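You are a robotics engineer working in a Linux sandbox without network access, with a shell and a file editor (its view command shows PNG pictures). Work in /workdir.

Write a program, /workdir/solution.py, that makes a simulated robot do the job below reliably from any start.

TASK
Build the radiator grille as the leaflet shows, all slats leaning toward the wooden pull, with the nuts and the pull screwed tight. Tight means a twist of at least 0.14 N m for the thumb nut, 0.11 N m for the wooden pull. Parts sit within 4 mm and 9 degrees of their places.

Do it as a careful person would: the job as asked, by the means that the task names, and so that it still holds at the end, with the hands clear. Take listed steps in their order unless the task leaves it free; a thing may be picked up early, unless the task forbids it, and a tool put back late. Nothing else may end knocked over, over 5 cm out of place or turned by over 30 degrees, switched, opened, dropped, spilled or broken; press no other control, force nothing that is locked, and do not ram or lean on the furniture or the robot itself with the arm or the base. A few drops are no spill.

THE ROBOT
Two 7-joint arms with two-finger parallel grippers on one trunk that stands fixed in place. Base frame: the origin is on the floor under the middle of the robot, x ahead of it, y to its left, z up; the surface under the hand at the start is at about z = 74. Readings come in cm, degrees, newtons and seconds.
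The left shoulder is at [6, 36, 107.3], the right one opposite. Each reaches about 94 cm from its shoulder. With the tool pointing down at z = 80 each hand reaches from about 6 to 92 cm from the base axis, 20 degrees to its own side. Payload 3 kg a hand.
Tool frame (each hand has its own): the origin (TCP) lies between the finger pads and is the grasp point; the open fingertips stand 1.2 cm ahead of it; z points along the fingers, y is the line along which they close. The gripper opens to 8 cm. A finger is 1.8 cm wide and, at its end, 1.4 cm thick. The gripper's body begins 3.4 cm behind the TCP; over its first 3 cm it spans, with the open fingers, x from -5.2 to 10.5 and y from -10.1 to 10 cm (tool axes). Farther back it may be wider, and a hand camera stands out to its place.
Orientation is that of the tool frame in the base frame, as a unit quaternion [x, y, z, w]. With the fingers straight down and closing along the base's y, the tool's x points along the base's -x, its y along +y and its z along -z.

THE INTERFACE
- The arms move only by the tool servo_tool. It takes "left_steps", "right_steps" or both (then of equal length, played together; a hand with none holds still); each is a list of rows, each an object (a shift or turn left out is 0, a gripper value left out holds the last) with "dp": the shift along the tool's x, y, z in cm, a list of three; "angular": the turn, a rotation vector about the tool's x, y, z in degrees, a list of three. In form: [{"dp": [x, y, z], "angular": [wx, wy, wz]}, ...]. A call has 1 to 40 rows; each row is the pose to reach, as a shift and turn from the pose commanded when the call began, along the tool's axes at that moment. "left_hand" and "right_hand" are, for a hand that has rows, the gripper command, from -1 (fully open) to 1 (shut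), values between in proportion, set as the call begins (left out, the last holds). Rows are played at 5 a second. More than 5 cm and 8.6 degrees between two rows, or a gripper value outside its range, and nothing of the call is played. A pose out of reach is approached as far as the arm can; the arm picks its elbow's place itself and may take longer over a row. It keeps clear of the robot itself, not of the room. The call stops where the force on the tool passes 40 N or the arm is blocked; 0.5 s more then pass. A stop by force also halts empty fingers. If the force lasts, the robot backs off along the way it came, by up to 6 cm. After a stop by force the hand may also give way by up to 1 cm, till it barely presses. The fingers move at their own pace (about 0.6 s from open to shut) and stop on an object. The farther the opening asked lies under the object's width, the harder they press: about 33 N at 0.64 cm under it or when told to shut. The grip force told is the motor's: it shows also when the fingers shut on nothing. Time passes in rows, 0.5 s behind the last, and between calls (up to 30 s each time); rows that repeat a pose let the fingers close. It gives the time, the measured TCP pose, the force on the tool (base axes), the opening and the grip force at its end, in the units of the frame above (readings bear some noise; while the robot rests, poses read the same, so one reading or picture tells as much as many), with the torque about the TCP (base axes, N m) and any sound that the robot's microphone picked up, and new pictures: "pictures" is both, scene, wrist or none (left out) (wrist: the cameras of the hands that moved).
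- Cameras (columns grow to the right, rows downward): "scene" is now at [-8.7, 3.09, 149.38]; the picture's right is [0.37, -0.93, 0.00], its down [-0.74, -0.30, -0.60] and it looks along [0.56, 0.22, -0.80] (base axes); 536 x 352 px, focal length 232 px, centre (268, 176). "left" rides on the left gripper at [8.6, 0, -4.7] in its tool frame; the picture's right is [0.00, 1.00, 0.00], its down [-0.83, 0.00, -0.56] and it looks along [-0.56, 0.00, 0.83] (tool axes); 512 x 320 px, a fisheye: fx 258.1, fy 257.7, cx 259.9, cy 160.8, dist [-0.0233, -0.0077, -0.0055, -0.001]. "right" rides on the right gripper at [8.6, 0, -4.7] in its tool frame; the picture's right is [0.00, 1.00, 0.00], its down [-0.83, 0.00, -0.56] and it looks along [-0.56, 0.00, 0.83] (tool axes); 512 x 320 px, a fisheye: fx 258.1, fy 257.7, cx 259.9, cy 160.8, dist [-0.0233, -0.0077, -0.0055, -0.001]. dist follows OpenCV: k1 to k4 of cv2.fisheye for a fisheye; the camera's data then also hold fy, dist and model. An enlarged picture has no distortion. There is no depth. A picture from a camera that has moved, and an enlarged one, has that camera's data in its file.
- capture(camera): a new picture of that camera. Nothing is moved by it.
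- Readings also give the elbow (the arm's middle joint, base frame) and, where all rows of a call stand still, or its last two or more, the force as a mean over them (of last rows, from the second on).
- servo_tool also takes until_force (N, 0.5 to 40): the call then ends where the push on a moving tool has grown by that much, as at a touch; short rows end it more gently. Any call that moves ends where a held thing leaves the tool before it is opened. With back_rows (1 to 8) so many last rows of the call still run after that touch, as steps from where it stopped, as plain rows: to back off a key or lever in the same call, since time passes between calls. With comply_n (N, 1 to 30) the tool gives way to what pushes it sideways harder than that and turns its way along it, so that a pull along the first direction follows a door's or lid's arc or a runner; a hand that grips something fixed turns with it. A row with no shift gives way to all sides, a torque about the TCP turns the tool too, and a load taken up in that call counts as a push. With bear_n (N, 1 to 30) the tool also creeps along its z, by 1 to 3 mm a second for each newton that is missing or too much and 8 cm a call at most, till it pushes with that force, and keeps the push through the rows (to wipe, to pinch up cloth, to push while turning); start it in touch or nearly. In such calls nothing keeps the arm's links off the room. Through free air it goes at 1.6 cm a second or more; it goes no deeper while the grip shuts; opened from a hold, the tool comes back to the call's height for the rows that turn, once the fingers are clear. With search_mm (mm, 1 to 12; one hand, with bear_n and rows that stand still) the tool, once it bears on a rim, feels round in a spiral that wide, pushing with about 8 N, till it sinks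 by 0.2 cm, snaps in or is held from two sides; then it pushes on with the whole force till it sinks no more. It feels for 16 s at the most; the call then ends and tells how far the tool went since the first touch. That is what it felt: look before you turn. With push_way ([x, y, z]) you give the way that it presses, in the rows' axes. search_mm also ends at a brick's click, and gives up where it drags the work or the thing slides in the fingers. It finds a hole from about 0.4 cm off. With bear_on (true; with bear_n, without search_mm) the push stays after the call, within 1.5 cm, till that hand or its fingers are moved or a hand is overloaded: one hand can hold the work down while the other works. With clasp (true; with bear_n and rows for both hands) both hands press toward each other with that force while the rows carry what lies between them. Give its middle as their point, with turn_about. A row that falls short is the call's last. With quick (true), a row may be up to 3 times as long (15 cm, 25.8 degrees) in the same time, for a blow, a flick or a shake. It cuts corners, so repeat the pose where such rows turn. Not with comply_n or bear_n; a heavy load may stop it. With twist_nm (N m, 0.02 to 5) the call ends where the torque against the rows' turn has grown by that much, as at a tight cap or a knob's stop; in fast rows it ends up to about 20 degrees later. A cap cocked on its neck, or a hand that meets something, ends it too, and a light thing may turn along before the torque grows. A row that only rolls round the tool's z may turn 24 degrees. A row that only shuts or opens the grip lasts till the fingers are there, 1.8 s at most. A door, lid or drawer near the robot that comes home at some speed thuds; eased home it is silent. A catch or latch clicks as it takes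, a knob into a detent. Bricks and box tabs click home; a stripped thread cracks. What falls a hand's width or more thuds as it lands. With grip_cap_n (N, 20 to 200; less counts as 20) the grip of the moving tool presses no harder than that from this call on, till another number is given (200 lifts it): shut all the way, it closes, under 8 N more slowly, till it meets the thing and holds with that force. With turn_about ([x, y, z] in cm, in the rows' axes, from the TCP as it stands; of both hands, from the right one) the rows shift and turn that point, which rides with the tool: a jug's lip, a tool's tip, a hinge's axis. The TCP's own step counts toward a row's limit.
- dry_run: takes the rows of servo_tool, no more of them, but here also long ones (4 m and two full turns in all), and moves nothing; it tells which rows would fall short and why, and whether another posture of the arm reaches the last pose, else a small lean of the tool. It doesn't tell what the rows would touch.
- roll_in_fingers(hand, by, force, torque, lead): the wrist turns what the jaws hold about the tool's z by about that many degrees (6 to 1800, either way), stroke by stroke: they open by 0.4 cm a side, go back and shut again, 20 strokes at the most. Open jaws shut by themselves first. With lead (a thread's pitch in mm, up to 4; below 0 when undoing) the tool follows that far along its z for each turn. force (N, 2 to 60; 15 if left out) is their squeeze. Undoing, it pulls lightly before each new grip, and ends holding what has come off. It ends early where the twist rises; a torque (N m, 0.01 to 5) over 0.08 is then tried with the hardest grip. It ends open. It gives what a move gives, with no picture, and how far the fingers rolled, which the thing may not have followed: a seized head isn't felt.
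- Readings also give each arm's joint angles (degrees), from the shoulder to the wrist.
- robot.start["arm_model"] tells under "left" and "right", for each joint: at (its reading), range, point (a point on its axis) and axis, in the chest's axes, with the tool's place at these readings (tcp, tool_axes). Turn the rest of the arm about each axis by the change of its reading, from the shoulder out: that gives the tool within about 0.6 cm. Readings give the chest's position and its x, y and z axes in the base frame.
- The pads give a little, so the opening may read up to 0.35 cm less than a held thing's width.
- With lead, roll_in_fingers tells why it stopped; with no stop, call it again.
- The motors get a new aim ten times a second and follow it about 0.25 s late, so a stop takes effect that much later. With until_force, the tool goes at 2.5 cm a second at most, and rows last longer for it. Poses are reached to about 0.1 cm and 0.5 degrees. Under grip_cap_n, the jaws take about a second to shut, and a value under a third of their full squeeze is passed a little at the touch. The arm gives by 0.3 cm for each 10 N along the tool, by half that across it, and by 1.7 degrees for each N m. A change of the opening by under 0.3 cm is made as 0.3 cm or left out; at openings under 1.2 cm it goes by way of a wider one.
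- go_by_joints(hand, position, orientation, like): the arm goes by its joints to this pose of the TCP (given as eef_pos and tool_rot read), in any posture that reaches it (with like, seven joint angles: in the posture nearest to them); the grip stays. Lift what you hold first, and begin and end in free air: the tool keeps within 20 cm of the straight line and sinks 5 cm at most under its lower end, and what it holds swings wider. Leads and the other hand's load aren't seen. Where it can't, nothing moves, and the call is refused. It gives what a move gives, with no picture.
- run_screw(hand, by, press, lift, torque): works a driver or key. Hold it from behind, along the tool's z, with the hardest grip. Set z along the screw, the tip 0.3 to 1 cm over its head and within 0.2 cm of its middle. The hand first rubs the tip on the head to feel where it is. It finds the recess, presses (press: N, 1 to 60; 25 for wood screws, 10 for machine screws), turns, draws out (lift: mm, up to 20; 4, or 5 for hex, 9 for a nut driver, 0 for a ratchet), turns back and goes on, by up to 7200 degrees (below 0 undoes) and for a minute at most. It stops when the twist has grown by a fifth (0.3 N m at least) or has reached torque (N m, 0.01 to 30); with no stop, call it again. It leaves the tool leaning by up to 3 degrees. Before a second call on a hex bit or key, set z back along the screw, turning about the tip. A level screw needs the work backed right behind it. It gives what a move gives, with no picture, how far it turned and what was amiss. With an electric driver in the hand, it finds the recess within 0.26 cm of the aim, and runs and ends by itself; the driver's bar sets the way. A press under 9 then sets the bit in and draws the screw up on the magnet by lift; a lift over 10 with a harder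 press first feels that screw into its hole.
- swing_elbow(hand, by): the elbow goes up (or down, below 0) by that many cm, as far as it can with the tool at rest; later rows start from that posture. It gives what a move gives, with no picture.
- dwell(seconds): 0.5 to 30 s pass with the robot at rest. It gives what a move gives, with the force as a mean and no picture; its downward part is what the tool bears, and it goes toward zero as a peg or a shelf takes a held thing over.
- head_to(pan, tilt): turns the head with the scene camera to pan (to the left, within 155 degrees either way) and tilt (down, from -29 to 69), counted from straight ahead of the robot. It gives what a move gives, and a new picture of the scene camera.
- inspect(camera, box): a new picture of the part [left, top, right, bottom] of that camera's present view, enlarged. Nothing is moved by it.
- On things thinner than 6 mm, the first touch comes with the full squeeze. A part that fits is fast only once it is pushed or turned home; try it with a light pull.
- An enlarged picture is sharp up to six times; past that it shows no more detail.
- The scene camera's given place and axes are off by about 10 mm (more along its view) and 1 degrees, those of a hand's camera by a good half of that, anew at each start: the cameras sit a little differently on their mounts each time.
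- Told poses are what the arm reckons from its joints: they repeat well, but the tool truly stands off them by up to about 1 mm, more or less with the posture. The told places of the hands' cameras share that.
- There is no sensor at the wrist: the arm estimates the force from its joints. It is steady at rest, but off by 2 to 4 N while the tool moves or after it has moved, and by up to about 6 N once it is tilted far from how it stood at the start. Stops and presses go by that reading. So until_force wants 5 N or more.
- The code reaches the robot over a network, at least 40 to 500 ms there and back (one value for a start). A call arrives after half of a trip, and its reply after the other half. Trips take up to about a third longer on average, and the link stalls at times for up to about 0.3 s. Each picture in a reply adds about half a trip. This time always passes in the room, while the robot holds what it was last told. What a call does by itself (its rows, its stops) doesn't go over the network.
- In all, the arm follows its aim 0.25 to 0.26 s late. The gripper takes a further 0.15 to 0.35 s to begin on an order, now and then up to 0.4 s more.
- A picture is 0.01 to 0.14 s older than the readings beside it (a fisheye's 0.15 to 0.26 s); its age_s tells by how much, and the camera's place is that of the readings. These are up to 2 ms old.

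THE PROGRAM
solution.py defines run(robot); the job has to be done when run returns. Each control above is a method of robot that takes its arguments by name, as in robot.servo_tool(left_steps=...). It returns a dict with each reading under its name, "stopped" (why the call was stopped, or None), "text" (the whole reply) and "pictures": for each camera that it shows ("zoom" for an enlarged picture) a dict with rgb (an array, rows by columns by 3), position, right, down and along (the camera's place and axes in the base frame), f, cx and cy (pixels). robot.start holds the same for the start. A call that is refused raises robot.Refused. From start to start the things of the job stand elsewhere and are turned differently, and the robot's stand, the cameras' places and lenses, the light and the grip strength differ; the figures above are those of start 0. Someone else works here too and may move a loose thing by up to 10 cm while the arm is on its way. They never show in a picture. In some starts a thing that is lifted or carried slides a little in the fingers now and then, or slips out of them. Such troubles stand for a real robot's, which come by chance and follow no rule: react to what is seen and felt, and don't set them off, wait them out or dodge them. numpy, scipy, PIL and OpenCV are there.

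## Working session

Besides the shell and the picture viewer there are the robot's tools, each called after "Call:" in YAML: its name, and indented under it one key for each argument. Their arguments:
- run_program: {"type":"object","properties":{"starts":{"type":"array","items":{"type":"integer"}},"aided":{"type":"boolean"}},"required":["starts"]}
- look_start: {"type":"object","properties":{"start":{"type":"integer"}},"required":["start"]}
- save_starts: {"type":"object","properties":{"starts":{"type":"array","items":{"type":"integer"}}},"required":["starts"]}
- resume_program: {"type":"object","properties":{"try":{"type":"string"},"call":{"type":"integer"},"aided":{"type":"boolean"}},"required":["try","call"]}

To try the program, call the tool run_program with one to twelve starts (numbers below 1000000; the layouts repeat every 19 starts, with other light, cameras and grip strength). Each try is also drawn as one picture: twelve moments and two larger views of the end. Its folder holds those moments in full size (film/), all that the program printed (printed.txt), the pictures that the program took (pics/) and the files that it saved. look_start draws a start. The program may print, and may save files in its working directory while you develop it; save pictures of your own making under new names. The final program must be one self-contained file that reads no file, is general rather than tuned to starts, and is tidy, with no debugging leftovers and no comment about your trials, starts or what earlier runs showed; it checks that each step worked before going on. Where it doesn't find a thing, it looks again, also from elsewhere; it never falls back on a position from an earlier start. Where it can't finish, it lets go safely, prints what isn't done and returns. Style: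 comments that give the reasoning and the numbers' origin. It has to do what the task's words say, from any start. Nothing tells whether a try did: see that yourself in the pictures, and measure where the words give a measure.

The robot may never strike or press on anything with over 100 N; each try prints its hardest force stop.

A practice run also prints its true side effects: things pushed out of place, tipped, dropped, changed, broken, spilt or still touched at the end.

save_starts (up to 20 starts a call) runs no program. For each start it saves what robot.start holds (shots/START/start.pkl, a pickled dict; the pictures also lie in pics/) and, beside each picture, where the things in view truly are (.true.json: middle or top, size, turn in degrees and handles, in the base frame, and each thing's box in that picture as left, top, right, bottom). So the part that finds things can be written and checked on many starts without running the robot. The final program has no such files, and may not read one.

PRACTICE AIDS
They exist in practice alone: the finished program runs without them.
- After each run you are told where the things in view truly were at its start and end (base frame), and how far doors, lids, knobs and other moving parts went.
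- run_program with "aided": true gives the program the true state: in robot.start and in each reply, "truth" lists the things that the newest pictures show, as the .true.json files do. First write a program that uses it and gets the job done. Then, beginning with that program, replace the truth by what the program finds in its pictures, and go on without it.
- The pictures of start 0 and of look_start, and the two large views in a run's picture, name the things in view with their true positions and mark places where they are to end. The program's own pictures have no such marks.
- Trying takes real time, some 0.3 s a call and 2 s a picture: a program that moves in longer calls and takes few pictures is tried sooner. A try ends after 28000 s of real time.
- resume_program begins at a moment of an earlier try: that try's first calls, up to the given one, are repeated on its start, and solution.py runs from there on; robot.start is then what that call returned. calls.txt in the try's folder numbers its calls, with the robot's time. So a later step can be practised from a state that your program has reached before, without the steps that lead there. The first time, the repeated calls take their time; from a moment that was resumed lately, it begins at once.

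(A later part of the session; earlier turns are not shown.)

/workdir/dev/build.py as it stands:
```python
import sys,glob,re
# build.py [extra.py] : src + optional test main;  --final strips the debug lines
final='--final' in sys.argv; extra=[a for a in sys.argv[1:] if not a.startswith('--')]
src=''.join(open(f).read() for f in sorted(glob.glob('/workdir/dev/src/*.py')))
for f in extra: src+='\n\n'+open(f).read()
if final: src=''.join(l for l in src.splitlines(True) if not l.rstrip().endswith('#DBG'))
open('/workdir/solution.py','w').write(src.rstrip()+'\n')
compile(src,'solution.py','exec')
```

```bash
cd /workdir; n=$(grep -n "^class Bench" solution.py | cut -d: -f1); sed -n "$((n-22)),$((n+305))p" solution.py
```

```text
    """The corners of the things' bounding boxes."""
    boxes = [(thing.pose, thing.shape.bounds[0] - margin, thing.shape.bounds[1] + margin) for thing in things]
    return np.vstack([pose.at(list(product(*zip(low, high)))) for pose, low, high in boxes])


def in_a_row(slats):
    """The largest set of these slats that stands side by side."""
    rows = [[other for other in slats if abs(wrap(other.pose.yaw - slat.pose.yaw, 180)) < 6
             and abs(slat.pose.local(other.pose.p)[0]) < 3] for slat in slats]
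    return max(rows, key=len, default=[])


def hand_boxes(opening):
    """Boxes round the hand in the tool's axes, drawn out backward along the way in; measured in pictures of it."""
    boxes = [((-2.3, -10.1, -30), (2.3, 10.1, -PALM)), ((-3.3, -10.5, -30), (3.3, 10.5, -8)),  # the body
             ((-5.2, -1.9, -30), (0, 1.9, -4.8)), ((6.7, -1.6, -30), (10.5, 1.6, -4))]         # a block, the camera
    for front, thickness in ((TIP, 1.45), (0.2, 1.7), (-0.9, 2.3)):
        boxes += [((-0.9, opening / 2, -30), (0.9, opening / 2 + thickness, front)),
                  ((-0.9, -opening / 2 - thickness, -30), (0.9, -opening / 2, front))]
    return np.array(boxes)


class Bench:
    def __init__(self, body):
        self.body = body
        self.frame = None
        self.loose, self.fitted = [], []      # the parts that wait, and those in the grille
        self.holders = []                     # the slats' rack and the strips' stand
        self.clutter = np.zeros((0, 3))       # points on whatever else stands on the bench

    @property
    def things(self):
        return [self.frame, *self.fitted, *self.loose, *self.body.room.leaflets, *self.holders]

    def others(self, *these):
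        return [thing for thing in self.things if thing not in these]

    def waiting(self, name):
        return [thing for thing in self.loose if thing.name == name]

    def uppermost(self, name):
        """The waiting parts of a kind; if some lie on the frame or on other parts, those alone."""
        def in_the_way(thing):
            lowered = part(name, thing.pose.shifted(-1.2 * Z))
            return overlap(thing, self.frame) or any(
                other.middle[2] < thing.middle[2] - 0.5 and overlap(lowered, other) for other in self.loose)

        return list(filter(in_the_way, self.waiting(name))) or self.waiting(name)

    def missing(self):
        """How many parts of each kind aren't accounted for."""
        counts = {name: count - sum(thing.name == name for thing in self.things) for name, count in KIT.items()}
        return {name: count for name, count in counts.items() if count > 0}

    def grille(self, *more):
        """The frame with what is in it, to be fitted to pictures as one: it slides on the bench at a light push.

        Slats and strips have too much play in their places to tell where it is.
        """
        rails = [thing for thing in self.fitted if thing.name == "rail"]
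        return Group([self.frame, *rails], ON_TABLE, riders=[*self.fitted, *more])

    def overview(self):
        """The bench from the head, in four enlarged parts, with both arms out of the way."""
        for arm in self.body.arms:
            arm.park()
        return [self.body.look(list(product(xs, ys, (TABLE, TABLE + 3))))
                for xs in ((16, 56), (52, 94)) for ys in ((-40, 21), (17, 80))]

    def get_bearings(self, pan, tilt):
        """Finds the frame and the room, learns on the frame how the three cameras truly sit, and finds the kit."""
        body = self.body
        for arm in body.right, body.left:
            arm.park()
        body.aim_head(pan, tilt)
        views = self.overview()
        self.frame = self.sight_frame(views, AREA)
        self.map_room(views)
        self.calibrate(body.left)
        self.calibrate(body.right)
        views = self.overview()
        align(views[:1], [self.sight_frame(views, AREA).pose], Group([self.frame], FIXED + 1e-6))
        share, = fit(views, [Group([self.frame], FIXED)], mounts=[body.mount], reaches=ROUGH)
        if share < 0.7:
            raise Trouble("the head's camera and the hands' don't agree on the frame")
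        self.map_room(views)
        self.take_stock(views)

    def sight_frame(self, views, area):
        """The frame as these views show it, turned the same way round as it was last seen."""
        found = sightings("frame", views, area, [], 1)
        if not found:
            raise Trouble("the frame isn't to be seen")
        frame, = found
        if self.frame is not None and abs(wrap(frame.pose.yaw - self.frame.pose.yaw)) > 90:
            frame.pose = frame.pose.turned(Z, 180)
        return frame

    def map_room(self, views):
        views, room = [self.body.whole["scene"], *views], self.body.room
        room.front, room.left = bench_edges(views, ((10, -40), (92, 90)))
        room.leaflets = find_leaflets(views)

    def calibrate(self, arm):
        """Only with the right mount do views from different sides put the frame in one place."""
        frame, views, poses = self.frame, [], []
        frame.pose = flat(*frame.pose.p[:2], TABLE, frame.pose.yaw)
        outward = heading(frame.pose.p - arm.chain.points[0])
        for swing, pitch, along in ((0, 20, 0), (-55, 10, 4), (-25, 0, -5), (25, 25, 5), (60, 10, -4)):
            with suppress(Trouble):  # three good views are enough
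                arm.travel(arm.viewpoint(frame.pose.at((along, 0, FRAME_BED)), 27, outward + swing, pitch))
                view = arm.look(corners_of([frame], 2))
                poses.append(self.sight_frame([view], around(frame.pose.p, 40)).pose)
                views.append(view)
        if len(views) < 3:
            raise Trouble(f"the {arm.side} camera doesn't see the frame")
        align(views, poses, Group([frame], ON_TABLE + 1e-6))
        share, = fit(views, [Group([frame], ON_TABLE)], mounts=[arm.mount], reaches=ROUGH)
        if share < 0.7:
            raise Trouble(f"the {arm.side} camera's views of the frame don't agree")
        # The pull's stud is grey; at the other end the same spot shows red wood.
        spots = [frame.pose.at([(end * PULL_STUD_X, 0, FRAME_BED + z) for z in (0.2, 0.4, 0.6)]) for end in (1, -1)]
        redness = [np.median([tint(view.colours(view.project(spot)[None]))[..., 1] for view in views
                              if view.sees(spot).all()]) for spot in spots]
        if redness[0] > redness[1]:
            frame.pose = frame.pose.turned(Z, 180)
        arm.park()

    def find_grille(self, views):
        """It is where it was, or else at one of the red-brown outlines of its size round there."""
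        grille, before = self.grille(), self.frame.pose
        plan = Map(views, TABLE + 2, around(before.p, 36))
        outlines = plan.rectangles(37, 20, cv2.dilate(plan.like("frame"), np.ones((45, 45))), plan.bare, 3)
        # An outline may be some 4 cm off, which is more than the fit makes up for among so many like edges.
        guesses = [flat(x, y, TABLE, yaw).moved(along, across) for _, x, y, yaw in outlines
                   for along, across in product((0, -3.5, 3.5), (0, -2, 2))]
        results = [(-0.65, Pose(before.p))]
        for guess in [before, *guesses]:
            grille.put(flat(*guess.p, wrap(guess.yaw - before.yaw, 180)))
            share, = fit(views, [grille], self.fitted, reaches=WIDE)
            if share > 0.78:
                return
            results.append((-share, grille.pose))
        grille.put(least(results)[1])
        if least(results) is results[0]:
            raise Trouble("the frame isn't to be seen")

    def take_stock(self, views):
        """Finds the parts as they are laid out: in the head's views, then with the hands' cameras."""
        self.find_missing(views, AREA)
        for arm in self.body.arms:
            for x, y in LOOKOUTS[arm.side]:
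                if self.missing():
                    target = np.array([x, y, TABLE])
                    arm.travel(arm.viewpoint(target, 28, heading(target - arm.chain.points[0]), 20))
                    self.find_missing([arm.look()], around(target, 26))
            arm.park()
        for name, holder in ("strip", "stand"), ("slat", "rack"):
            poses = [thing.pose for thing in self.waiting(name)]
            if len(poses) > 1 and all(known.name != holder for known in self.holders):
                x, y, _ = np.mean([pose.p for pose in poses], 0)
                self.holders.append(part(holder, flat(x, y, TABLE, poses[0].yaw)))
        self.map_clutter(views)

    def find_missing(self, views, area):
        """Each kind found explains away a part of the picture, so the large parts come first."""
        for name, count in self.missing().items():
            found = sightings(name, views, area, self.things, count + 2 * (name == "slat"))
            if name == "slat":  # other pale edges can pass for a slat, but they don't stand in the rack's row
                row = in_a_row(self.waiting(name) + found)
                found = [slat for slat in found if slat in row]
            self.loose += found[:count]

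    def map_clutter(self, views):
        plan = Map(views, TABLE, AREA)
        strange = plan.seen & ~plan.bare & ~plan.cover(self.things, 1.5)
        strange = cv2.morphologyEx(strange.astype(np.uint8), cv2.MORPH_OPEN, np.ones((7, 7))) > 0
        points = plan.points[::3, ::3][strange[::3, ::3]]
        self.clutter = points[points[:, 0] > self.body.room.front + 1] + CLUTTER_TOP * Z

    def survey(self, thing):
        """After a mishap with a part: where is everything now? Returns the close views of where that part was."""
        views = self.overview()
        self.find_grille(views)
        # What was known stays, unless the pictures show it gone.
        gone = [other for other in self.loose if not overlap(other, self.frame) and fit(
            views, [Group([part(other.name, other.pose)], ON_TABLE / 10)], self.others(other), unseen=1)[0] < MATCH]
        self.forget(*gone)
        close_views = self.seek(thing)
        self.find_missing(views, AREA)
        # The head's pictures don't tell a part that is lying askew, nor one on the frame.
        for other in [*gone, part(thing.name, self.frame.pose)]:
            if other.name in self.missing() and other not in self.loose:
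                self.seek(other)
        self.map_clutter(views)
        return close_views

    def forget(self, *things):
        self.loose = [thing for thing in self.loose if thing not in things]

    def look_round(self, thing):
        """Close views of the patch round a part: from straight above, from both sides and from the robot's side."""
        site, reach = patch_round(thing)
        arm, views = min(self.body.arms, key=lambda arm: np.linalg.norm(arm.home.p - site)), []
        arm.other.park()
        for swing, pitch in (0, 32), (-55, 5), (55, 5), (0, -10):
            with suppress(Trouble):  # some of them may be out of reach
                arm.travel(arm.viewpoint(site, 1.5 * reach, heading(site - arm.chain.points[0]) + swing, pitch))
                across = (arm.pose @ arm.told_camera).R.T[:2]
                views.append(arm.look(site + reach * np.vstack([across, -across])))
        return views

    def seek(self, thing):
        """Finds anew how a part lies near where it was last, and how its neighbours do. Returns the views."""
        (site, reach), views, lost = patch_round(thing), self.look_round(thing), [thing]
        if len(views) < 2:
            return views
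        self.forget(thing)
        for other in self.frame, *self.holders, *self.loose:
            if np.linalg.norm(other.skin - site, axis=1).min() > reach - 5:
                continue
            if other is self.frame:
                fit(views, [self.grille()], self.things, reaches=ROUGH)
            elif not self.refit(views, other, ON_TABLE / 3, 0.5):
                lost += [other] if other in self.loose else []
        self.forget(*lost)
        for thing in lost:
            if thing.name in self.missing():
                self.hunt(thing, views, site)
        return views

    def hunt(self, thing, views, site):
        """Counts a lost part among the loose ones again, if the views of a site show it."""
        found, enough = fallen(thing, views, self.things), FOUND[thing.name]
        # A part at the pictures' rim, or one that was still rolling, is worth a look of its own.
        if found.sureness > 0.6 * enough and (found.sureness < enough or np.linalg.norm(found.middle - site) > 8):
            views = self.look_round(found)
            found = fallen(found, views, self.things) if len(views) > 1 else found
        if found.sureness > enough:
            thing.pose = found.pose
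            self.loose.append(thing)

    def refit(self, views, thing, spread, doubt):
        """Fits a thing that should be within doubt cm of where it was seen. Returns whether it is there."""
        before = thing.pose
        guesses = [before.shifted((x, y, 0)) for x, y in product((0, -doubt, doubt), repeat=2)]
        share = best_fit(views, thing, guesses, spread, self.others(thing))
        if share < MATCH:
            thing.pose = before
        return share >= MATCH

    def search(self, name):
        """Goes over the whole bench for a part that has got away."""
        for x, y in sorted(product((34, 55, 76), range(-30, 55, 21)), key=lambda at: np.hypot(at[0] - 45, at[1] - 15)):
            self.seek(part(name, flat(x, y, TABLE)))
            if self.waiting(name):
                return
        raise Trouble(f"no {name} is to be seen")

    def clearance(self, pose, opening, ignore=()):
        """The least distance from the hand at a pose, and on its way in along its z, to anything on the bench."""
        points = pose.local(np.vstack([self.clutter, *(thing.skin for thing in self.others(*ignore))]))
        points = points[np.abs(points[:, :2]).max(1) < 14]
        boxes = hand_boxes(opening)
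        gaps = [box_distance(points, low, high).min(initial=3) for low, high in boxes]
        outline = pose.at([corner for low, high in boxes for corner in product(*zip(low, high))])
        # The bench's height is known better than anything on it, so the hand may come nearer to it.
        return min(*gaps, 3 * (outline[:, 2].min() - TABLE), self.body.room.gaps(outline, 0).min())

    def room_round(self, thing, floor):
        """A function that tells how near points are to other things, as far as those reach higher than a floor."""
        points = np.vstack([self.clutter, self.clutter - 2.5 * Z, *(other.skin for other in self.others(thing))])
        tree, room = KDTree(points[points[:, 2] > floor]), self.body.room
        return lambda at: min(tree.query(at)[0].min(), room.gaps(at, 0).min(), at[:, 0].min() - room.front)

    def free_spots(self, thing, rest):
        """Poses for a thing on bare bench, with room for the fingers; those within both arms' reach come first."""
        room_at = self.room_round(thing, 0)
        places = sorted(product(range(26, 72, 2), range(-30, 48, 2)), key=lambda at: np.linalg.norm(at - MIDDLE[:2]))
        for place, yaw in product(places, range(0, 360, 15)):
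            pose = flat(*place, TABLE, yaw) @ rest
            spine = pose.at(thing.shape.spine)
            if room_at(spine) > 3.3 and box_distance(self.frame.pose.local(spine), *self.frame.shape.bounds).min() > 0:
                yield pose

    def way_out(self, thing):
        """A shift of 8 cm at most along the bench that takes a part into the open, and toward the middle."""
        room_at = self.room_round(thing, thing.skin[:, 2].min() + 0.3)  # what is lower than that bears it
        choices, now = [], min(room_at(thing.spine), 2.0)
        # Where the gripper's body is when it pinches a bar near either end: a wall or a leaflet may be in its way.
        across = np.linspace(-10.5, 10.5, 11)[:, None] * turn(Z, thing.pose.yaw)[:, 1] * (thing.name in BARS)
        bodies = thing.spine[[2, -3], None] + across + PALM * Z
        for yaw in range(0, 360, 10):
            rubs = 0
            for length in range(2, 30):
                way = length * turn(Z, yaw)[:, 0]
                room, body_room = room_at(thing.spine + way), self.body.room.gaps(bodies + way, 0).min(1).max()
                rubs, remote = max(rubs, now - room), np.linalg.norm(thing.middle + way - MIDDLE)
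                cost = 10 * rubs - min(room, 4) + 15 * (body_room < 3.5) + 0.2 * remote + 0.15 * length
                choices.append((cost, way * min(1, 8 / length)))
        return least(choices)[1]


# ----------------------------------------------------------------------------------------------
# Where the parts go, and how they can be held
# ----------------------------------------------------------------------------------------------

def slat_seat(k):
    middle = Pose((slot_middle(k, 1.74), 0, FRAME_BED + 1.74), turn(Y, LEAN))  # its lower corner on the slot's floor
    return middle.turned(Z, 90).moved(z=-SLAT_HEIGHT / 2)


# The places in the frame, in the leaflet's order. The slats go in from the end far from the pull.
SEATS = {"rail": [flat(0, side * STUD_Y, FRAME_BED) for side in (-1, 1)],
         "slat": [slat_seat(k) for k in range(SLOTS)],
         "strip": [flat(0, side * STUD_Y, FRAME_BED + RAIL_HEIGHT) for side in (-1, 1)],
         "nut": [flat(end * STUD_X, side * STUD_Y, FRAME_BED + RAIL_HEIGHT + STRIP_HEIGHT)
                 for end in (-1, 1) for side in (-1, 1)],
         "pull": [flat(PULL_STUD_X, 0, FRAME_BED)]}


def symmetry(name, step, flips):
    """The turns that leave a part as it was: about its z by steps, and upside down."""
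    middle = SHAPES[name].middle
    return [Pose(middle).turned(X, flip).turned(Z, yaw).moved(*-middle)
            for flip, yaw in product(flips, range(0, 360, step))]
```

```bash
cd /workdir; cp solution.py /tmp/before.py; (cd dev && python3 build.py --final); cmp solution.py /tmp/before.py && echo same; grep -n "aside = above" solution.py; awk 'length>120' solution.py | wc -l; grep -nE "DBG|\blog\(|dump\(|trace\(|\bopen\(|pickle" solution.py; ls runs | tail -3; cp solution.py dev/final_035.py; md5sum solution.py
```

```text
same
2038:        aside = above(tool).moved(x=2)  # from here the fingers hide less of the part, if the arm reaches so far
0
665:    red, green, blue = np.moveaxis(np.log(colours + 4), -1, 0)
872:        shades = np.log(cv2.GaussianBlur(plan.colours, (0, 0), 0.5) + 30)  # the 30 keeps grain in the dark down
034_start91
034_start92
034_start93
fdf4cb3e35229efa8f7361268ccbf4f6  solution.py
```

Call:
run_program:
  starts: [100,101,102,103,104,105,106,107,108,109,110,111]

```text
start 100: the program ran to its end; ended at 1744 s after 957 calls; force stops 0; side effects: none; picture: runs/035_start100/film.png
truly, at the start (base frame, cm): grille frame middle [57.5, 11.4, 77.1], turned 99.0 degrees; slotted rail middle [33.0, 15.9, 75.5], turned -82.0 degrees; cover strip middle [49.6, -12.3, 75.6], turned 1.0 degrees; slotted rail middle [39.8, 9.7, 75.5], turned -89.0 degrees; cover strip middle [49.7, -17.7, 75.6], turned 1.0 degrees; louvre slat middle [37.9, 45.2, 75.8], turned -8.0 degrees; louvre slat middle [40.8, 44.8, 75.8], turned -8.0 degrees; louvre slat middle [43.8, 44.4, 75.8], turned -8.0 degrees; louvre slat middle [46.8, 44.0, 75.8], turned -8.0 degrees; louvre slat middle [49.8, 43.6, 75.8], turned -8.0 degrees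; louvre slat middle [52.7, 43.2, 75.8], turned -8.0 degrees; louvre slat middle [55.7, 42.8, 75.8], turned -8.0 degrees; louvre slat middle [58.7, 42.4, 75.8], turned -8.0 degrees; louvre slat middle [61.7, 42.1, 75.8], turned -8.0 degrees; louvre slat middle [64.6, 41.7, 75.8], turned -8.0 degrees; louvre slat middle [67.6, 41.3, 75.8], turned -8.0 degrees
truly, at the end (base frame, cm): grille frame middle [57.5, 11.3, 77.1], turned 99.0 degrees; slotted rail middle [50.2, 10.0, 76.9], turned 99.0 degrees; cover strip middle [50.3, 10.1, 78.8], turned -81.0 degrees; slotted rail middle [64.9, 12.4, 76.9], turned 99.0 degrees; cover strip middle [64.8, 12.5, 78.8], turned -81.0 degrees; louvre slat middle [55.4, 24.0, 77.1], turned -81.0 degrees; louvre slat middle [55.8, 21.5, 77.1], turned -81.0 degrees; louvre slat middle [56.3, 18.9, 77.1], turned -81.0 degrees; louvre slat middle [56.7, 16.3, 77.1], turned -81.0 degrees; louvre slat middle [57.1, 13.8, 77.1], turned -81.0 degrees; louvre slat middle [58.5, 6.1, 77.1], turned 99.0 degrees; louvre slat middle [59.3, 1.0, 77.1], turned -81.0 degrees; louvre slat middle [59.7, -1.6, 77.1], turned -81.0 degrees; louvre slat middle [58.9, 3.5, 77.1], turned -81.0 degrees; louvre slat middle [57.6, 11.2, 77.1], turned 99.0 degrees; louvre slat middle [58.0, 8.6, 77.1], turned -81.0 degrees
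Looking again, as the fingers shut to 0.0 cm, which isn't the nut's width.
Looking again, as a part has slipped out of the fingers.
Looking again, as a part has slipped out of the fingers.
The grille is built; the nuts and the pull are tight.

start 101: the program ran to its end; ended at 1839 s after 912 calls; force stops 0; side effects: none; picture: runs/035_start101/film.png
truly, at the start (base frame, cm): grille frame middle [62.9, 15.1, 77.1], turned -94.0 degrees; slotted rail middle [43.7, 19.3, 75.5], turned -91.0 degrees; cover strip middle [59.5, -7.8, 75.6], turned 0.0 degrees; slotted rail middle [48.7, 13.4, 75.5], turned -91.0 degrees; cover strip middle [59.5, -13.2, 75.6], turned 0.0 degrees; louvre slat middle [52.9, 53.1, 75.8], turned -11.0 degrees; louvre slat middle [55.8, 52.5, 75.8], turned -11.0 degrees; louvre slat middle [58.8, 51.9, 75.8], turned -11.0 degrees; louvre slat middle [61.7, 51.4, 75.8], turned -11.0 degrees; louvre slat middle [64.6, 50.8, 75.8], turned -11.0 degrees; louvre slat middle [67.6, 50.2, 75.8], turned -11.0 degrees; louvre slat middle [70.5, 49.6, 75.8], turned -11.0 degrees; louvre slat middle [73.5, 49.0, 75.8], turned -11.0 degrees; louvre slat middle [76.4, 48.4, 75.8], turned -11.0 degrees; louvre slat middle [79.4, 47.8, 75.8], turned -11.0 degrees; louvre slat middle [82.3, 47.2, 75.8], turned -11.0 degrees
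truly, at the end (base frame, cm): grille frame middle [62.8, 14.5, 77.1], turned -92.0 degrees; slotted rail middle [55.4, 14.6, 76.9], turned -92.0 degrees; cover strip middle [70.2, 14.3, 78.8], turned -92.0 degrees; slotted rail middle [70.2, 14.2, 76.9], turned -92.0 degrees; cover strip middle [55.3, 14.8, 78.8], turned -92.0 degrees; louvre slat middle [62.6, 9.2, 77.1], turned 88.0 degrees; louvre slat middle [62.7, 11.8, 77.1], turned 88.0 degrees; louvre slat middle [62.8, 14.4, 77.1], turned 88.0 degrees; louvre slat middle [62.9, 17.0, 77.1], turned 88.0 degrees; louvre slat middle [63.0, 19.6, 77.1], turned 88.0 degrees; louvre slat middle [62.4, 1.4, 77.1], turned -92.0 degrees; louvre slat middle [62.4, 4.0, 77.1], turned -92.0 degrees; louvre slat middle [62.6, 6.6, 77.1], turned 88.0 degrees; louvre slat middle [62.9, 22.2, 77.1], turned 88.0 degrees; louvre slat middle [63.1, 24.8, 77.1], turned -92.0 degrees; louvre slat middle [63.3, 27.4, 77.1], turned 88.0 degrees
Looking again, as the slat doesn't sit in its place.
The grille is built; the nuts and the pull are tight.

start 102: the program ran to its end; ended at 1707 s after 888 calls; force stops 0; side effects: none; picture: runs/035_start102/film.png
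truly, at the start (base frame, cm): grille frame middle [48.5, 21.1, 77.1], turned -94.0 degrees; slotted rail middle [27.4, 23.8, 75.5], turned -86.0 degrees; cover strip middle [45.0, -2.2, 75.6], turned -4.0 degrees; slotted rail middle [33.4, 20.4, 75.5], turned -88.0 degrees; cover strip middle [44.7, -7.6, 75.6], turned -4.0 degrees; louvre slat middle [34.0, 55.1, 75.8], turned 4.0 degrees; louvre slat middle [37.0, 55.4, 75.8], turned 4.0 degrees; louvre slat middle [40.0, 55.6, 75.8], turned 4.0 degrees; louvre slat middle [43.0, 55.8, 75.8], turned 4.0 degrees; louvre slat middle [46.0, 56.0, 75.8], turned 4.0 degrees; louvre slat middle [49.0, 56.3, 75.8], turned 4.0 degrees; louvre slat middle [52.0, 56.5, 75.8], turned 4.0 degrees; louvre slat middle [55.0, 56.7, 75.8], turned 4.0 degrees; louvre slat middle [58.0, 57.0, 75.8], turned 4.0 degrees; louvre slat middle [61.0, 57.2, 75.8], turned 4.0 degrees; louvre slat middle [63.9, 57.4, 75.8], turned 4.0 degrees
truly, at the end (base frame, cm): grille frame middle [48.2, 22.1, 77.1], turned -94.0 degrees; slotted rail middle [55.6, 21.6, 76.9], turned -94.0 degrees; cover strip middle [40.9, 22.6, 78.8], turned -94.0 degrees; slotted rail middle [40.8, 22.6, 76.9], turned -94.0 degrees; cover strip middle [55.6, 21.6, 78.8], turned 86.0 degrees; louvre slat middle [47.4, 9.2, 77.1], turned 86.0 degrees; louvre slat middle [47.6, 11.8, 77.1], turned 86.0 degrees; louvre slat middle [48.0, 16.9, 77.1], turned 86.0 degrees; louvre slat middle [47.8, 14.3, 77.1], turned 86.0 degrees; louvre slat middle [48.8, 29.9, 77.1], turned 86.0 degrees; louvre slat middle [49.1, 32.5, 77.1], turned 86.0 degrees; louvre slat middle [48.5, 24.7, 77.1], turned 86.0 degrees; louvre slat middle [48.1, 19.5, 77.1], turned 86.0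 degrees; louvre slat middle [48.3, 22.1, 77.1], turned 86.0 degrees; louvre slat middle [48.6, 27.3, 77.1], turned 86.0 degrees; louvre slat middle [49.3, 35.1, 77.1], turned 86.0 degrees
Looking again, as the slat doesn't sit in its place.
The grille is built; the nuts and the pull are tight.

start 103: the program ran to its end; ended at 2258 s after 1030 calls; force stops 0; side effects: none; picture: runs/035_start103/film.png
truly, at the start (base frame, cm): grille frame middle [53.8, 10.0, 77.1], turned -88.0 degrees; slotted rail middle [26.9, 14.0, 75.5], turned -89.0 degrees; cover strip middle [42.8, -13.2, 75.6], turned 3.0 degrees; slotted rail middle [35.6, 10.9, 75.5], turned -87.0 degrees; cover strip middle [43.1, -18.6, 75.6], turned 3.0 degrees; louvre slat middle [27.0, 46.8, 75.8], turned -12.0 degrees; louvre slat middle [30.0, 46.2, 75.8], turned -12.0 degrees; louvre slat middle [32.9, 45.6, 75.8], turned -12.0 degrees; louvre slat middle [35.8, 44.9, 75.8], turned -12.0 degrees; louvre slat middle [38.8, 44.3, 75.8], turned -12.0 degrees; louvre slat middle [41.7, 43.7, 75.8], turned -12.0 degrees; louvre slat middle [44.6, 43.0, 75.8], turned -12.0 degrees; louvre slat middle [47.6, 42.4, 75.8], turned -12.0 degrees; louvre slat middle [50.5, 41.7, 75.8], turned -12.0 degrees; louvre slat middle [53.4, 41.1, 75.8], turned -12.0 degrees; louvre slat middle [56.4, 40.5, 75.8], turned -12.0 degrees
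truly, at the end (base frame, cm): grille frame middle [53.8, 10.1, 77.1], turned -88.0 degrees; slotted rail middle [61.2, 10.4, 76.9], turned -88.0 degrees; cover strip middle [46.5, 9.9, 78.8], turned 92.0 degrees; slotted rail middle [46.4, 9.9, 76.9], turned -88.0 degrees; cover strip middle [61.2, 10.4, 78.8], turned 92.0 degrees; louvre slat middle [54.3, -2.8, 77.1], turned -88.0 degrees; louvre slat middle [54.2, -0.2, 77.1], turned 92.0 degrees; louvre slat middle [54.1, 2.4, 77.1], turned 92.0 degrees; louvre slat middle [54.0, 5.0, 77.1], turned 92.0 degrees; louvre slat middle [53.9, 7.6, 77.1], turned -88.0 degrees; louvre slat middle [53.9, 10.2, 77.1], turned -88.0 degrees; louvre slat middle [53.7, 15.4, 77.1], turned -88.0 degrees; louvre slat middle [53.8, 12.8, 77.1], turned 92.0 degrees; louvre slat middle [53.5, 23.2, 77.1], turned -88.0 degrees; louvre slat middle [53.6, 18.0, 77.1], turned -88.0 degrees; louvre slat middle [53.5, 20.6, 77.1], turned -88.0 degrees
Looking again, as a part has slipped out of the fingers.
Looking again, as the nut doesn't sit in its place.
The grille is built; the nuts and the pull are tight.

start 104: the program ran to its end; ended at 1698 s after 901 calls; force stops 0; side effects: none; picture: runs/035_start104/film.png
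truly, at the start (base frame, cm): grille frame middle [53.2, 22.6, 77.1], turned -89.0 degrees; slotted rail middle [30.6, 21.1, 75.5], turned -89.0 degrees; cover strip middle [47.5, -2.3, 75.6], turned -10.0 degrees; slotted rail middle [35.9, 25.0, 75.5], turned -93.0 degrees; cover strip middle [46.6, -7.7, 75.6], turned -10.0 degrees; louvre slat middle [38.7, 53.8, 75.8], turned 3.0 degrees; louvre slat middle [41.7, 54.0, 75.8], turned 3.0 degrees; louvre slat middle [44.7, 54.1, 75.8], turned 3.0 degrees; louvre slat middle [47.7, 54.3, 75.8], turned 3.0 degrees; louvre slat middle [50.7, 54.5, 75.8], turned 3.0 degrees; louvre slat middle [53.7, 54.6, 75.8], turned 3.0 degrees; louvre slat middle [56.7, 54.8, 75.8], turned 3.0 degrees; louvre slat middle [59.7, 54.9, 75.8], turned 3.0 degrees; louvre slat middle [62.7, 55.1, 75.8], turned 3.0 degrees; louvre slat middle [65.7, 55.3, 75.8], turned 3.0 degrees; louvre slat middle [68.7, 55.4, 75.8], turned 3.0 degrees
truly, at the end (base frame, cm): grille frame middle [53.0, 22.5, 77.1], turned -89.0 degrees; slotted rail middle [45.7, 22.5, 76.9], turned -90.0 degrees; cover strip middle [60.5, 22.6, 78.8], turned 91.0 degrees; slotted rail middle [60.5, 22.7, 76.9], turned -90.0 degrees; cover strip middle [45.6, 22.4, 78.8], turned 91.0 degrees; louvre slat middle [53.2, 9.6, 77.1], turned -89.0 degrees; louvre slat middle [53.1, 17.4, 77.1], turned 91.0 degrees; louvre slat middle [53.2, 22.6, 77.1], turned 91.0 degrees; louvre slat middle [53.0, 25.2, 77.1], turned 91.0 degrees; louvre slat middle [53.0, 30.4, 77.1], turned 91.0 degrees; louvre slat middle [53.2, 12.2, 77.1], turned 91.0 degrees; louvre slat middle [53.2, 14.8, 77.1], turned 91.0 degrees; louvre slat middle [53.2, 20.0, 77.1], turned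 91.0 degrees; louvre slat middle [53.1, 27.8, 77.1], turned 91.0 degrees; louvre slat middle [52.9, 35.6, 77.1], turned 91.0 degrees; louvre slat middle [53.0, 33.0, 77.1], turned 91.0 degrees
Looking again, as the nut isn't where it was seen.
The grille is built; the nuts and the pull are tight.

start 105: the program ran to its end; ended at 1928 s after 868 calls; force stops 0; side effects: none; picture: runs/035_start105/film.png
truly, at the start (base frame, cm): grille frame middle [56.5, 10.6, 77.1], turned -81.0 degrees; slotted rail middle [33.2, 22.5, 75.5], turned -95.0 degrees; cover strip middle [49.5, -12.8, 75.6], turned 0.0 degrees; slotted rail middle [39.5, 9.9, 75.5], turned -88.0 degrees; cover strip middle [49.5, -18.2, 75.6], turned 0.0 degrees; louvre slat middle [43.5, 42.5, 75.8], turned 5.0 degrees; louvre slat middle [46.4, 42.8, 75.8], turned 5.0 degrees; louvre slat middle [49.4, 43.1, 75.8], turned 5.0 degrees; louvre slat middle [52.4, 43.3, 75.8], turned 5.0 degrees; louvre slat middle [55.4, 43.6, 75.8], turned 5.0 degrees; louvre slat middle [58.4, 43.9, 75.8], turned 5.0 degrees; louvre slat middle [61.4, 44.1, 75.8], turned 5.0 degrees; louvre slat middle [64.4, 44.4, 75.8], turned 5.0 degrees; louvre slat middle [67.4, 44.7, 75.8], turned 5.0 degrees; louvre slat middle [70.3, 44.9, 75.8], turned 5.0 degrees; louvre slat middle [73.3, 45.2, 75.8], turned 5.0 degrees
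truly, at the end (base frame, cm): grille frame middle [56.2, 11.1, 77.1], turned -81.0 degrees; slotted rail middle [63.4, 12.3, 76.9], turned -81.0 degrees; cover strip middle [48.9, 9.9, 78.8], turned 99.0 degrees; slotted rail middle [48.9, 10.0, 76.9], turned -81.0 degrees; cover strip middle [63.5, 12.3, 78.8], turned 99.0 degrees; louvre slat middle [58.3, -1.7, 77.1], turned -81.0 degrees; louvre slat middle [57.8, 0.9, 77.1], turned -81.0 degrees; louvre slat middle [57.5, 3.5, 77.1], turned -81.0 degrees; louvre slat middle [54.9, 18.9, 77.1], turned 99.0 degrees; louvre slat middle [56.1, 11.2, 77.1], turned 99.0 degrees; louvre slat middle [55.7, 13.7, 77.1], turned 99.0 degrees; louvre slat middle [55.3, 16.3, 77.1], turned 99.0 degrees; louvre slat middle [54.4, 21.4, 77.1], turned 99.0 degrees; louvre slat middle [54.1, 24.0, 77.1], turned 99.0 degrees; louvre slat middle [57.0, 6.0, 77.1], turned -81.0 degrees; louvre slat middle [56.6, 8.6, 77.1], turned -81.0 degrees
The grille is built; the nuts and the pull are tight.

start 106: the program ran to its end; ended at 1686 s after 878 calls; force stops 0; side effects: none; picture: runs/035_start106/film.png
truly, at the start (base frame, cm): grille frame middle [54.6, 11.4, 77.1], turned -84.0 degrees; slotted rail middle [32.9, 9.4, 75.5], turned -94.0 degrees; cover strip middle [52.9, -16.4, 75.6], turned 7.0 degrees; slotted rail middle [38.3, 10.2, 75.5], turned -91.0 degrees; cover strip middle [53.5, -21.7, 75.6], turned 7.0 degrees; louvre slat middle [43.3, 40.9, 75.8], turned 12.0 degrees; louvre slat middle [46.2, 41.6, 75.8], turned 12.0 degrees; louvre slat middle [49.1, 42.2, 75.8], turned 12.0 degrees; louvre slat middle [52.1, 42.8, 75.8], turned 12.0 degrees; louvre slat middle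 [55.0, 43.4, 75.8], turned 12.0 degrees; louvre slat middle [58.0, 44.0, 75.8], turned 12.0 degrees; louvre slat middle [60.9, 44.6, 75.8], turned 12.0 degrees; louvre slat middle [63.8, 45.2, 75.8], turned 12.0 degrees; louvre slat middle [66.8, 45.9, 75.8], turned 12.0 degrees; louvre slat middle [69.7, 46.5, 75.8], turned 12.0 degrees; louvre slat middle [72.6, 47.1, 75.8], turned 12.0 degrees
truly, at the end (base frame, cm): grille frame middle [54.5, 10.6, 77.1], turned -84.0 degrees; slotted rail middle [47.2, 9.7, 76.9], turned -84.0 degrees; cover strip middle [61.9, 11.4, 78.8], turned 96.0 degrees; slotted rail middle [61.9, 11.4, 76.9], turned -84.0 degrees; cover strip middle [47.1, 9.7, 78.8], turned -84.0 degrees; louvre slat middle [56.0, -2.3, 77.1], turned -83.0 degrees; louvre slat middle [55.6, 0.3, 77.1], turned -83.0 degrees; louvre slat middle [55.3, 2.8, 77.1], turned -83.0 degrees; louvre slat middle [54.0, 15.8, 77.1], turned 97.0 degrees; louvre slat middle [54.5, 10.6, 77.1], turned 97.0 degrees; louvre slat middle [54.2, 13.2, 77.1], turned 97.0 degrees; louvre slat middle [53.5, 20.9, 77.1], turned 97.0 degrees; louvre slat middle [53.1, 23.5, 77.1], turned 97.0 degrees; louvre slat middle [55.2, 5.4, 77.1], turned 97.0 degrees; louvre slat middle [54.8, 8.0, 77.1], turned 97.0 degrees; louvre slat middle [53.7, 18.4, 77.1], turned 97.0 degrees
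The grille is built; the nuts and the pull are tight.

start 107: the program ran to its end; ended at 1762 s after 981 calls; force stops 0; side effects: none; picture: runs/035_start107/film.png
truly, at the start (base frame, cm): grille frame middle [50.3, 17.4, 77.1], turned -91.0 degrees; slotted rail middle [27.4, 14.3, 75.5], turned -90.0 degrees; cover strip middle [44.3, -7.8, 75.6], turned 5.0 degrees; slotted rail middle [34.4, 18.7, 75.5], turned -95.0 degrees; cover strip middle [44.8, -13.2, 75.6], turned 5.0 degrees; louvre slat middle [37.6, 49.4, 75.8], turned -4.0 degrees; louvre slat middle [40.6, 49.2, 75.8], turned -4.0 degrees; louvre slat middle [43.6, 49.0, 75.8], turned -4.0 degrees; louvre slat middle [46.6, 48.8, 75.8], turned -4.0 degrees; louvre slat middle [49.6, 48.6, 75.8], turned -4.0 degrees; louvre slat middle [52.5, 48.4, 75.8], turned -4.0 degrees; louvre slat middle [55.5, 48.1, 75.8], turned -4.0 degrees; louvre slat middle [58.5, 47.9, 75.8], turned -4.0 degrees; louvre slat middle [61.5, 47.7, 75.8], turned -4.0 degrees; louvre slat middle [64.5, 47.5, 75.8], turned -4.0 degrees; louvre slat middle [67.5, 47.3, 75.8], turned -4.0 degrees
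truly, at the end (base frame, cm): grille frame middle [50.1, 17.9, 77.1], turned -90.0 degrees; slotted rail middle [42.7, 18.1, 76.9], turned -90.0 degrees; cover strip middle [57.5, 17.9, 78.8], turned 90.0 degrees; slotted rail middle [57.5, 18.0, 76.9], turned -90.0 degrees; cover strip middle [42.7, 18.0, 78.8], turned 90.0 degrees; louvre slat middle [50.0, 7.6, 77.1], turned -90.0 degrees; louvre slat middle [50.0, 5.0, 77.1], turned -90.0 degrees; louvre slat middle [50.0, 10.2, 77.1], turned 90.0 degrees; louvre slat middle [50.2, 12.8, 77.1], turned -90.0 degrees; louvre slat middle [50.1, 23.2, 77.1], turned 90.0 degrees; louvre slat middle [50.2, 25.8, 77.1], turned 90.0 degrees; louvre slat middle [50.2, 28.4, 77.1], turned -90.0 degrees; louvre slat middle [50.1, 31.0, 77.1], turned 90.0 degrees; louvre slat middle [50.0, 15.4, 77.1], turned -90.0 degrees; louvre slat middle [50.1, 18.0, 77.1], turned -90.0 degrees; louvre slat middle [50.1, 20.6, 77.1], turned -90.0 degrees
Looking again, as a part has slipped out of the fingers.
Looking again, as a part has slipped out of the fingers.
The grille is built; the nuts and the pull are tight.

start 108: the program ran to its end; ended at 1736 s after 951 calls; force stops 0; side effects: none; picture: runs/035_start108/film.png
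truly, at the start (base frame, cm): grille frame middle [62.5, 17.8, 77.1], turned 90.0 degrees; slotted rail middle [44.3, 23.0, 75.5], turned -88.0 degrees; cover strip middle [59.5, -7.8, 75.6], turned 0.0 degrees; slotted rail middle [49.0, 15.0, 75.5], turned -90.0 degrees; cover strip middle [59.5, -13.2, 75.6], turned 0.0 degrees; louvre slat middle [50.1, 47.5, 75.8], turned 8.0 degrees; louvre slat middle [53.1, 47.9, 75.8], turned 8.0 degrees; louvre slat middle [56.1, 48.3, 75.8], turned 8.0 degrees; louvre slat middle [59.1, 48.7, 75.8], turned 8.0 degrees; louvre slat middle [62.0, 49.1, 75.8], turned 8.0 degrees; louvre slat middle [65.0, 49.5, 75.8], turned 8.0 degrees; louvre slat middle [68.0, 49.9, 75.8], turned 8.0 degrees; louvre slat middle [70.9, 50.3, 75.8], turned 8.0 degrees; louvre slat middle [73.9, 50.7, 75.8], turned 8.0 degrees; louvre slat middle [76.9, 51.1, 75.8], turned 8.0 degrees; louvre slat middle [79.9, 51.5, 75.8], turned 8.0 degrees
truly, at the end (base frame, cm): grille frame middle [62.8, 18.1, 77.1], turned 91.0 degrees; slotted rail middle [70.3, 18.1, 76.9], turned 91.0 degrees; cover strip middle [55.4, 17.9, 78.8], turned 91.0 degrees; slotted rail middle [55.5, 17.9, 76.9], turned 91.0 degrees; cover strip middle [70.2, 18.1, 78.8], turned -89.0 degrees; louvre slat middle [62.7, 25.8, 77.1], turned -89.0 degrees; louvre slat middle [62.8, 23.2, 77.1], turned -89.0 degrees; louvre slat middle [62.8, 20.6, 77.1], turned -89.0 degrees; louvre slat middle [62.9, 18.0, 77.1], turned -89.0 degrees; louvre slat middle [63.1, 5.0, 77.1], turned 91.0 degrees; louvre slat middle [63.0, 10.2, 77.1], turned -89.0 degrees; louvre slat middle [63.1, 7.6, 77.1], turned -89.0 degrees; louvre slat middle [62.5, 31.0, 77.1], turned -89.0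 degrees; louvre slat middle [62.6, 28.4, 77.1], turned -89.0 degrees; louvre slat middle [62.9, 15.4, 77.1], turned -89.0 degrees; louvre slat middle [62.9, 12.8, 77.1], turned -89.0 degrees
Looking again, as a part has slipped out of the fingers.
The grille is built; the nuts and the pull are tight.

start 109: the program ran to its end; ended at 1758 s after 907 calls; force stops 0; side effects: none; picture: runs/035_start109/film.png
truly, at the start (base frame, cm): grille frame middle [63.7, 19.3, 77.1], turned -93.0 degrees; slotted rail middle [42.7, 21.6, 75.5], turned -92.0 degrees; cover strip middle [66.7, -4.4, 75.6], turned 1.0 degrees; slotted rail middle [47.9, 21.3, 75.5], turned -87.0 degrees; cover strip middle [66.8, -9.8, 75.6], turned 1.0 degrees; louvre slat middle [41.3, 51.7, 75.8], turned 0.0 degrees; louvre slat middle [44.3, 51.7, 75.8], turned 0.0 degrees; louvre slat middle [47.3, 51.7, 75.8], turned 0.0 degrees; louvre slat middle [50.3, 51.7, 75.8], turned 0.0 degrees; louvre slat middle [53.3, 51.7, 75.8], turned 0.0 degrees; louvre slat middle [56.3, 51.7, 75.8], turned 0.0 degrees; louvre slat middle [59.3, 51.7, 75.8], turned 0.0 degrees; louvre slat middle [62.3, 51.7, 75.8], turned 0.0 degrees; louvre slat middle [65.3, 51.7, 75.8], turned 0.0 degrees; louvre slat middle [68.3, 51.7, 75.8], turned 0.0 degrees; louvre slat middle [71.3, 51.7, 75.8], turned 0.0 degrees
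truly, at the end (base frame, cm): grille frame middle [63.5, 19.2, 77.1], turned -93.0 degrees; slotted rail middle [56.0, 19.6, 76.9], turned -93.0 degrees; cover strip middle [56.1, 19.6, 78.8], turned -93.0 degrees; slotted rail middle [71.0, 18.9, 76.9], turned -93.0 degrees; cover strip middle [70.8, 18.8, 78.8], turned -93.0 degrees; louvre slat middle [62.8, 6.3, 77.1], turned 87.0 degrees; louvre slat middle [63.1, 8.9, 77.1], turned 87.0 degrees; louvre slat middle [63.1, 11.5, 77.1], turned 87.0 degrees; louvre slat middle [63.6, 21.8, 77.1], turned -93.0 degrees; louvre slat middle [63.7, 24.4, 77.1], turned -93.0 degrees; louvre slat middle [64.0, 29.6, 77.1], turned -93.0 degrees; louvre slat middle [63.9, 27.0, 77.1], turned -93.0 degrees; louvre slat middle [63.3, 14.1, 77.1], turned -93.0 degrees; louvre slat middle [63.4, 16.7, 77.1], turned 87.0 degrees; louvre slat middle [63.5, 19.2, 77.1], turned -93.0 degrees; louvre slat middle [64.2, 32.2, 77.1], turned 87.0 degrees
The grille is built; the nuts and the pull are tight.

start 110: the program ran to its end; ended at 2221 s after 1024 calls; force stops 0; side effects: none; picture: runs/035_start110/film.png
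truly, at the start (base frame, cm): grille frame middle [57.7, 24.3, 77.1], turned -88.0 degrees; slotted rail middle [39.5, 24.1, 75.5], turned -92.0 degrees; cover strip middle [54.5, 2.2, 75.6], turned 0.0 degrees; slotted rail middle [44.0, 25.0, 75.5], turned -90.0 degrees; cover strip middle [54.5, -3.2, 75.6], turned 0.0 degrees; louvre slat middle [38.3, 54.9, 75.8], turned 14.0 degrees; louvre slat middle [41.2, 55.6, 75.8], turned 14.0 degrees; louvre slat middle [44.1, 56.4, 75.8], turned 14.0 degrees; louvre slat middle [47.0, 57.1, 75.8], turned 14.0 degrees; louvre slat middle [49.9, 57.8, 75.8], turned 14.0 degrees; louvre slat middle [52.8, 58.6, 75.8], turned 14.0 degrees; louvre slat middle [55.7, 59.3, 75.8], turned 14.0 degrees; louvre slat middle [58.7, 60.0, 75.8], turned 14.0 degrees; louvre slat middle [61.6, 60.8, 75.8], turned 14.0 degrees; louvre slat middle [64.5, 61.5, 75.8], turned 14.0 degrees; louvre slat middle [67.4, 62.2, 75.8], turned 14.0 degrees
truly, at the end (base frame, cm): grille frame middle [57.3, 24.2, 77.1], turned -88.0 degrees; slotted rail middle [49.9, 24.1, 76.9], turned -88.0 degrees; cover strip middle [49.9, 24.0, 78.8], turned -88.0 degrees; slotted rail middle [64.8, 24.5, 76.9], turned -88.0 degrees; cover strip middle [64.7, 24.4, 78.8], turned 92.0 degrees; louvre slat middle [57.5, 16.5, 77.1], turned -88.0 degrees; louvre slat middle [57.4, 19.1, 77.1], turned -88.0 degrees; louvre slat middle [57.3, 26.9, 77.1], turned -88.0 degrees; louvre slat middle [57.1, 29.5, 77.1], turned 92.0 degrees; louvre slat middle [57.3, 24.3, 77.1], turned -88.0 degrees; louvre slat middle [57.4, 21.7, 77.1], turned 92.0 degrees; louvre slat middle [57.1, 32.1, 77.1], turned 92.0 degrees; louvre slat middle [57.1, 37.3, 77.1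], turned 92.0 degrees; louvre slat middle [57.1, 34.7, 77.1], turned 92.0 degrees; louvre slat middle [57.7, 11.3, 77.1], turned 92.0 degrees; louvre slat middle [57.6, 13.9, 77.1], turned 92.0 degrees
Looking again, as the slat doesn't sit in its place.
Looking again, as a part has slipped out of the fingers.
Looking again, as the nut slid down its stud and had to be turned over.
The grille is built; the nuts and the pull are tight.

start 111: the program ran to its end; ended at 1617 s after 870 calls; force stops 0; side effects: none; picture: runs/035_start111/film.png
truly, at the start (base frame, cm): grille frame middle [58.5, 15.4, 77.1], turned -97.0 degrees; slotted rail middle [32.6, 25.4, 75.5], turned -96.0 degrees; cover strip middle [51.1, -8.0, 75.6], turned 0.0 degrees; slotted rail middle [39.4, 13.3, 75.5], turned -92.0 degrees; cover strip middle [51.1, -13.4, 75.6], turned 0.0 degrees; louvre slat middle [39.5, 46.0, 75.8], turned 9.0 degrees; louvre slat middle [42.5, 46.5, 75.8], turned 9.0 degrees; louvre slat middle [45.5, 47.0, 75.8], turned 9.0 degrees; louvre slat middle [48.4, 47.5, 75.8], turned 9.0 degrees; louvre slat middle [51.4, 48.0, 75.8], turned 9.0 degrees; louvre slat middle [54.3, 48.4, 75.8], turned 9.0 degrees; louvre slat middle [57.3, 48.9, 75.8], turned 9.0 degrees; louvre slat middle [60.3, 49.4, 75.8], turned 9.0 degrees; louvre slat middle [63.2, 49.9, 75.8], turned 9.0 degrees; louvre slat middle [66.2, 50.4, 75.8], turned 9.0 degrees; louvre slat middle [69.1, 50.9, 75.8], turned 9.0 degrees
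truly, at the end (base frame, cm): grille frame middle [58.1, 16.0, 77.1], turned -97.0 degrees; slotted rail middle [50.9, 16.9, 76.9], turned -97.0 degrees; cover strip middle [50.9, 16.8, 78.8], turned 83.0 degrees; slotted rail middle [65.6, 15.1, 76.9], turned -97.0 degrees; cover strip middle [65.5, 15.0, 78.8], turned 83.0 degrees; louvre slat middle [56.6, 3.1, 77.1], turned -97.0 degrees; louvre slat middle [56.8, 5.7, 77.1], turned -97.0 degrees; louvre slat middle [58.0, 13.4, 77.1], turned 83.0 degrees; louvre slat middle [58.2, 16.0, 77.1], turned -97.0 degrees; louvre slat middle [58.5, 18.6, 77.1], turned -97.0 degrees; louvre slat middle [57.2, 8.3, 77.1], turned 83.0 degrees; louvre slat middle [57.6, 10.9, 77.1], turned 83.0 degrees; louvre slat middle [58.9, 21.2, 77.1], turned 83.0 degrees; louvre slat middle [59.8, 28.9, 77.1], turned 83.0 degrees; louvre slat middle [59.3, 23.8, 77.1], turned 83.0 degrees; louvre slat middle [59.6, 26.3, 77.1], turned 83.0 degrees
The grille is built; the nuts and the pull are tight.
```

```bash
cd /workdir; md5sum solution.py dev/final_035.py; ls runs/035_start100; ls runs/035_start100/film; ls runs/035_start100/pics | wc -l; head -c 1500 runs/035_start100/calls.txt; echo; tail -5 runs/035_start100/calls.txt | cut -c1-300; cat runs/035_start100/printed.txt | cut -c1-200; cat dev/truth.py | head -40
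```

```text
fdf4cb3e35229efa8f7361268ccbf4f6  solution.py
fdf4cb3e35229efa8f7361268ccbf4f6  dev/final_035.py
calls.txt
film
film.png
pics
printed.txt
solution.py
00_0s.png
01_49s.png
02_108s.png
03_160s.png
04_257s.png
05_400s.png
06_614s.png
07_804s.png
08_1009s.png
09_1186s.png
10_1465s.png
11_1744s.png
322
1 2.3 s go_by_joints
2 3.8 s go_by_joints
3 4.9 s head_to
4 6.0 s dwell
5 6.0 s inspect
6 6.1 s inspect
7 6.2 s inspect
8 6.3 s inspect
9 10.9 s go_by_joints
10 12.0 s dwell
11 12.0 s inspect
12 15.1 s go_by_joints
13 16.2 s dwell
14 16.2 s inspect
15 18.7 s go_by_joints
16 19.7 s dwell
17 19.8 s inspect
18 22.8 s go_by_joints
19 23.9 s dwell
20 23.9 s inspect
21 27.1 s go_by_joints
22 28.1 s dwell
23 28.2 s inspect
24 32.3 s go_by_joints
25 35.9 s go_by_joints
26 37.0 s dwell
27 37.0 s inspect
28 40.3 s go_by_joints
29 41.4 s dwell
30 41.4 s inspect
31 44.5 s go_by_joints
32 45.5 s dwell
33 45.6 s inspect
34 48.8 s go_by_joints
35 49.8 s dwell
36 49.9 s inspect
37 52.8 s go_by_joints
38 53.9 s dwell
39 53.9 s inspect
40 57.4 s go_by_joints
41 58.5 s dwell
42 58.5 s inspect
43 58.6 s inspect
44 58.7 s inspect
45 58.8 s inspect
46 74.5 s go_by_joints
47 75.9 s servo_tool
48 77.0 s dwell
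49 77.0 s inspect
50 78.9 s servo_tool
51 80.0 s dwell
52 80.0 s capture
53 82.9 s servo_tool
54 84.0 s servo_tool
55 85.8 s servo_tool
56 88.3 s go_by_joints
57 90.9 s go_by_joints
58 91.9 s dwell
59 92.0 s capture
60 93.4 s servo_tool
61 96.2 s servo_tool
62 97.2 s dwell
63 97.3 s capture
64 102.7 s servo_tool
65 104.7 s servo_tool
66 105.7 s servo_tool
67 107.0 s servo_tool
68 108.1 s dwell
69 108.1 s capture
70 111.1 s go_by_joints
71 112.2 s dwell
72 112.2 s capture
73 115.7 s go_by_joints
74 116.5 s servo_tool
75 117.5 s dwell
76 117.6 s inspect
77 119.5 s servo_tool
78 120.6 s dwell
79 1
953 1740.1 s dwell
954 1740.1 s inspect
955 1741.5 s servo_tool
956 1742.4 s servo_tool
957 1744.4 s go_by_joints
Looking again, as the fingers shut to 0.0 cm, which isn't the nut's width.
Looking again, as a part has slipped out of the fingers.
Looking again, as a part has slipped out of the fingers.
The grille is built; the nuts and the pull are tight.
from lib import *
def truth(s):
    T={}
    for c in ('scene','left','right'):
        for t in json.load(open(f'/workdir/shots/{s}/pics/000_{c}.true.json'))['things']: T[(t['name'],tuple(t['centre']))]=t
    out={}
    for t in T.values():
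        n={'grille frame':'frame','slotted rail':'rail','cover strip':'strip','louvre slat':'slat'}[t['name']]
        out.setdefault(n,[]).append(flat(t['centre'][0],t['centre'][1],t['foot_top_z'][0],t['yaw']+(90 if n=='slat' else 0)))
    return out
```

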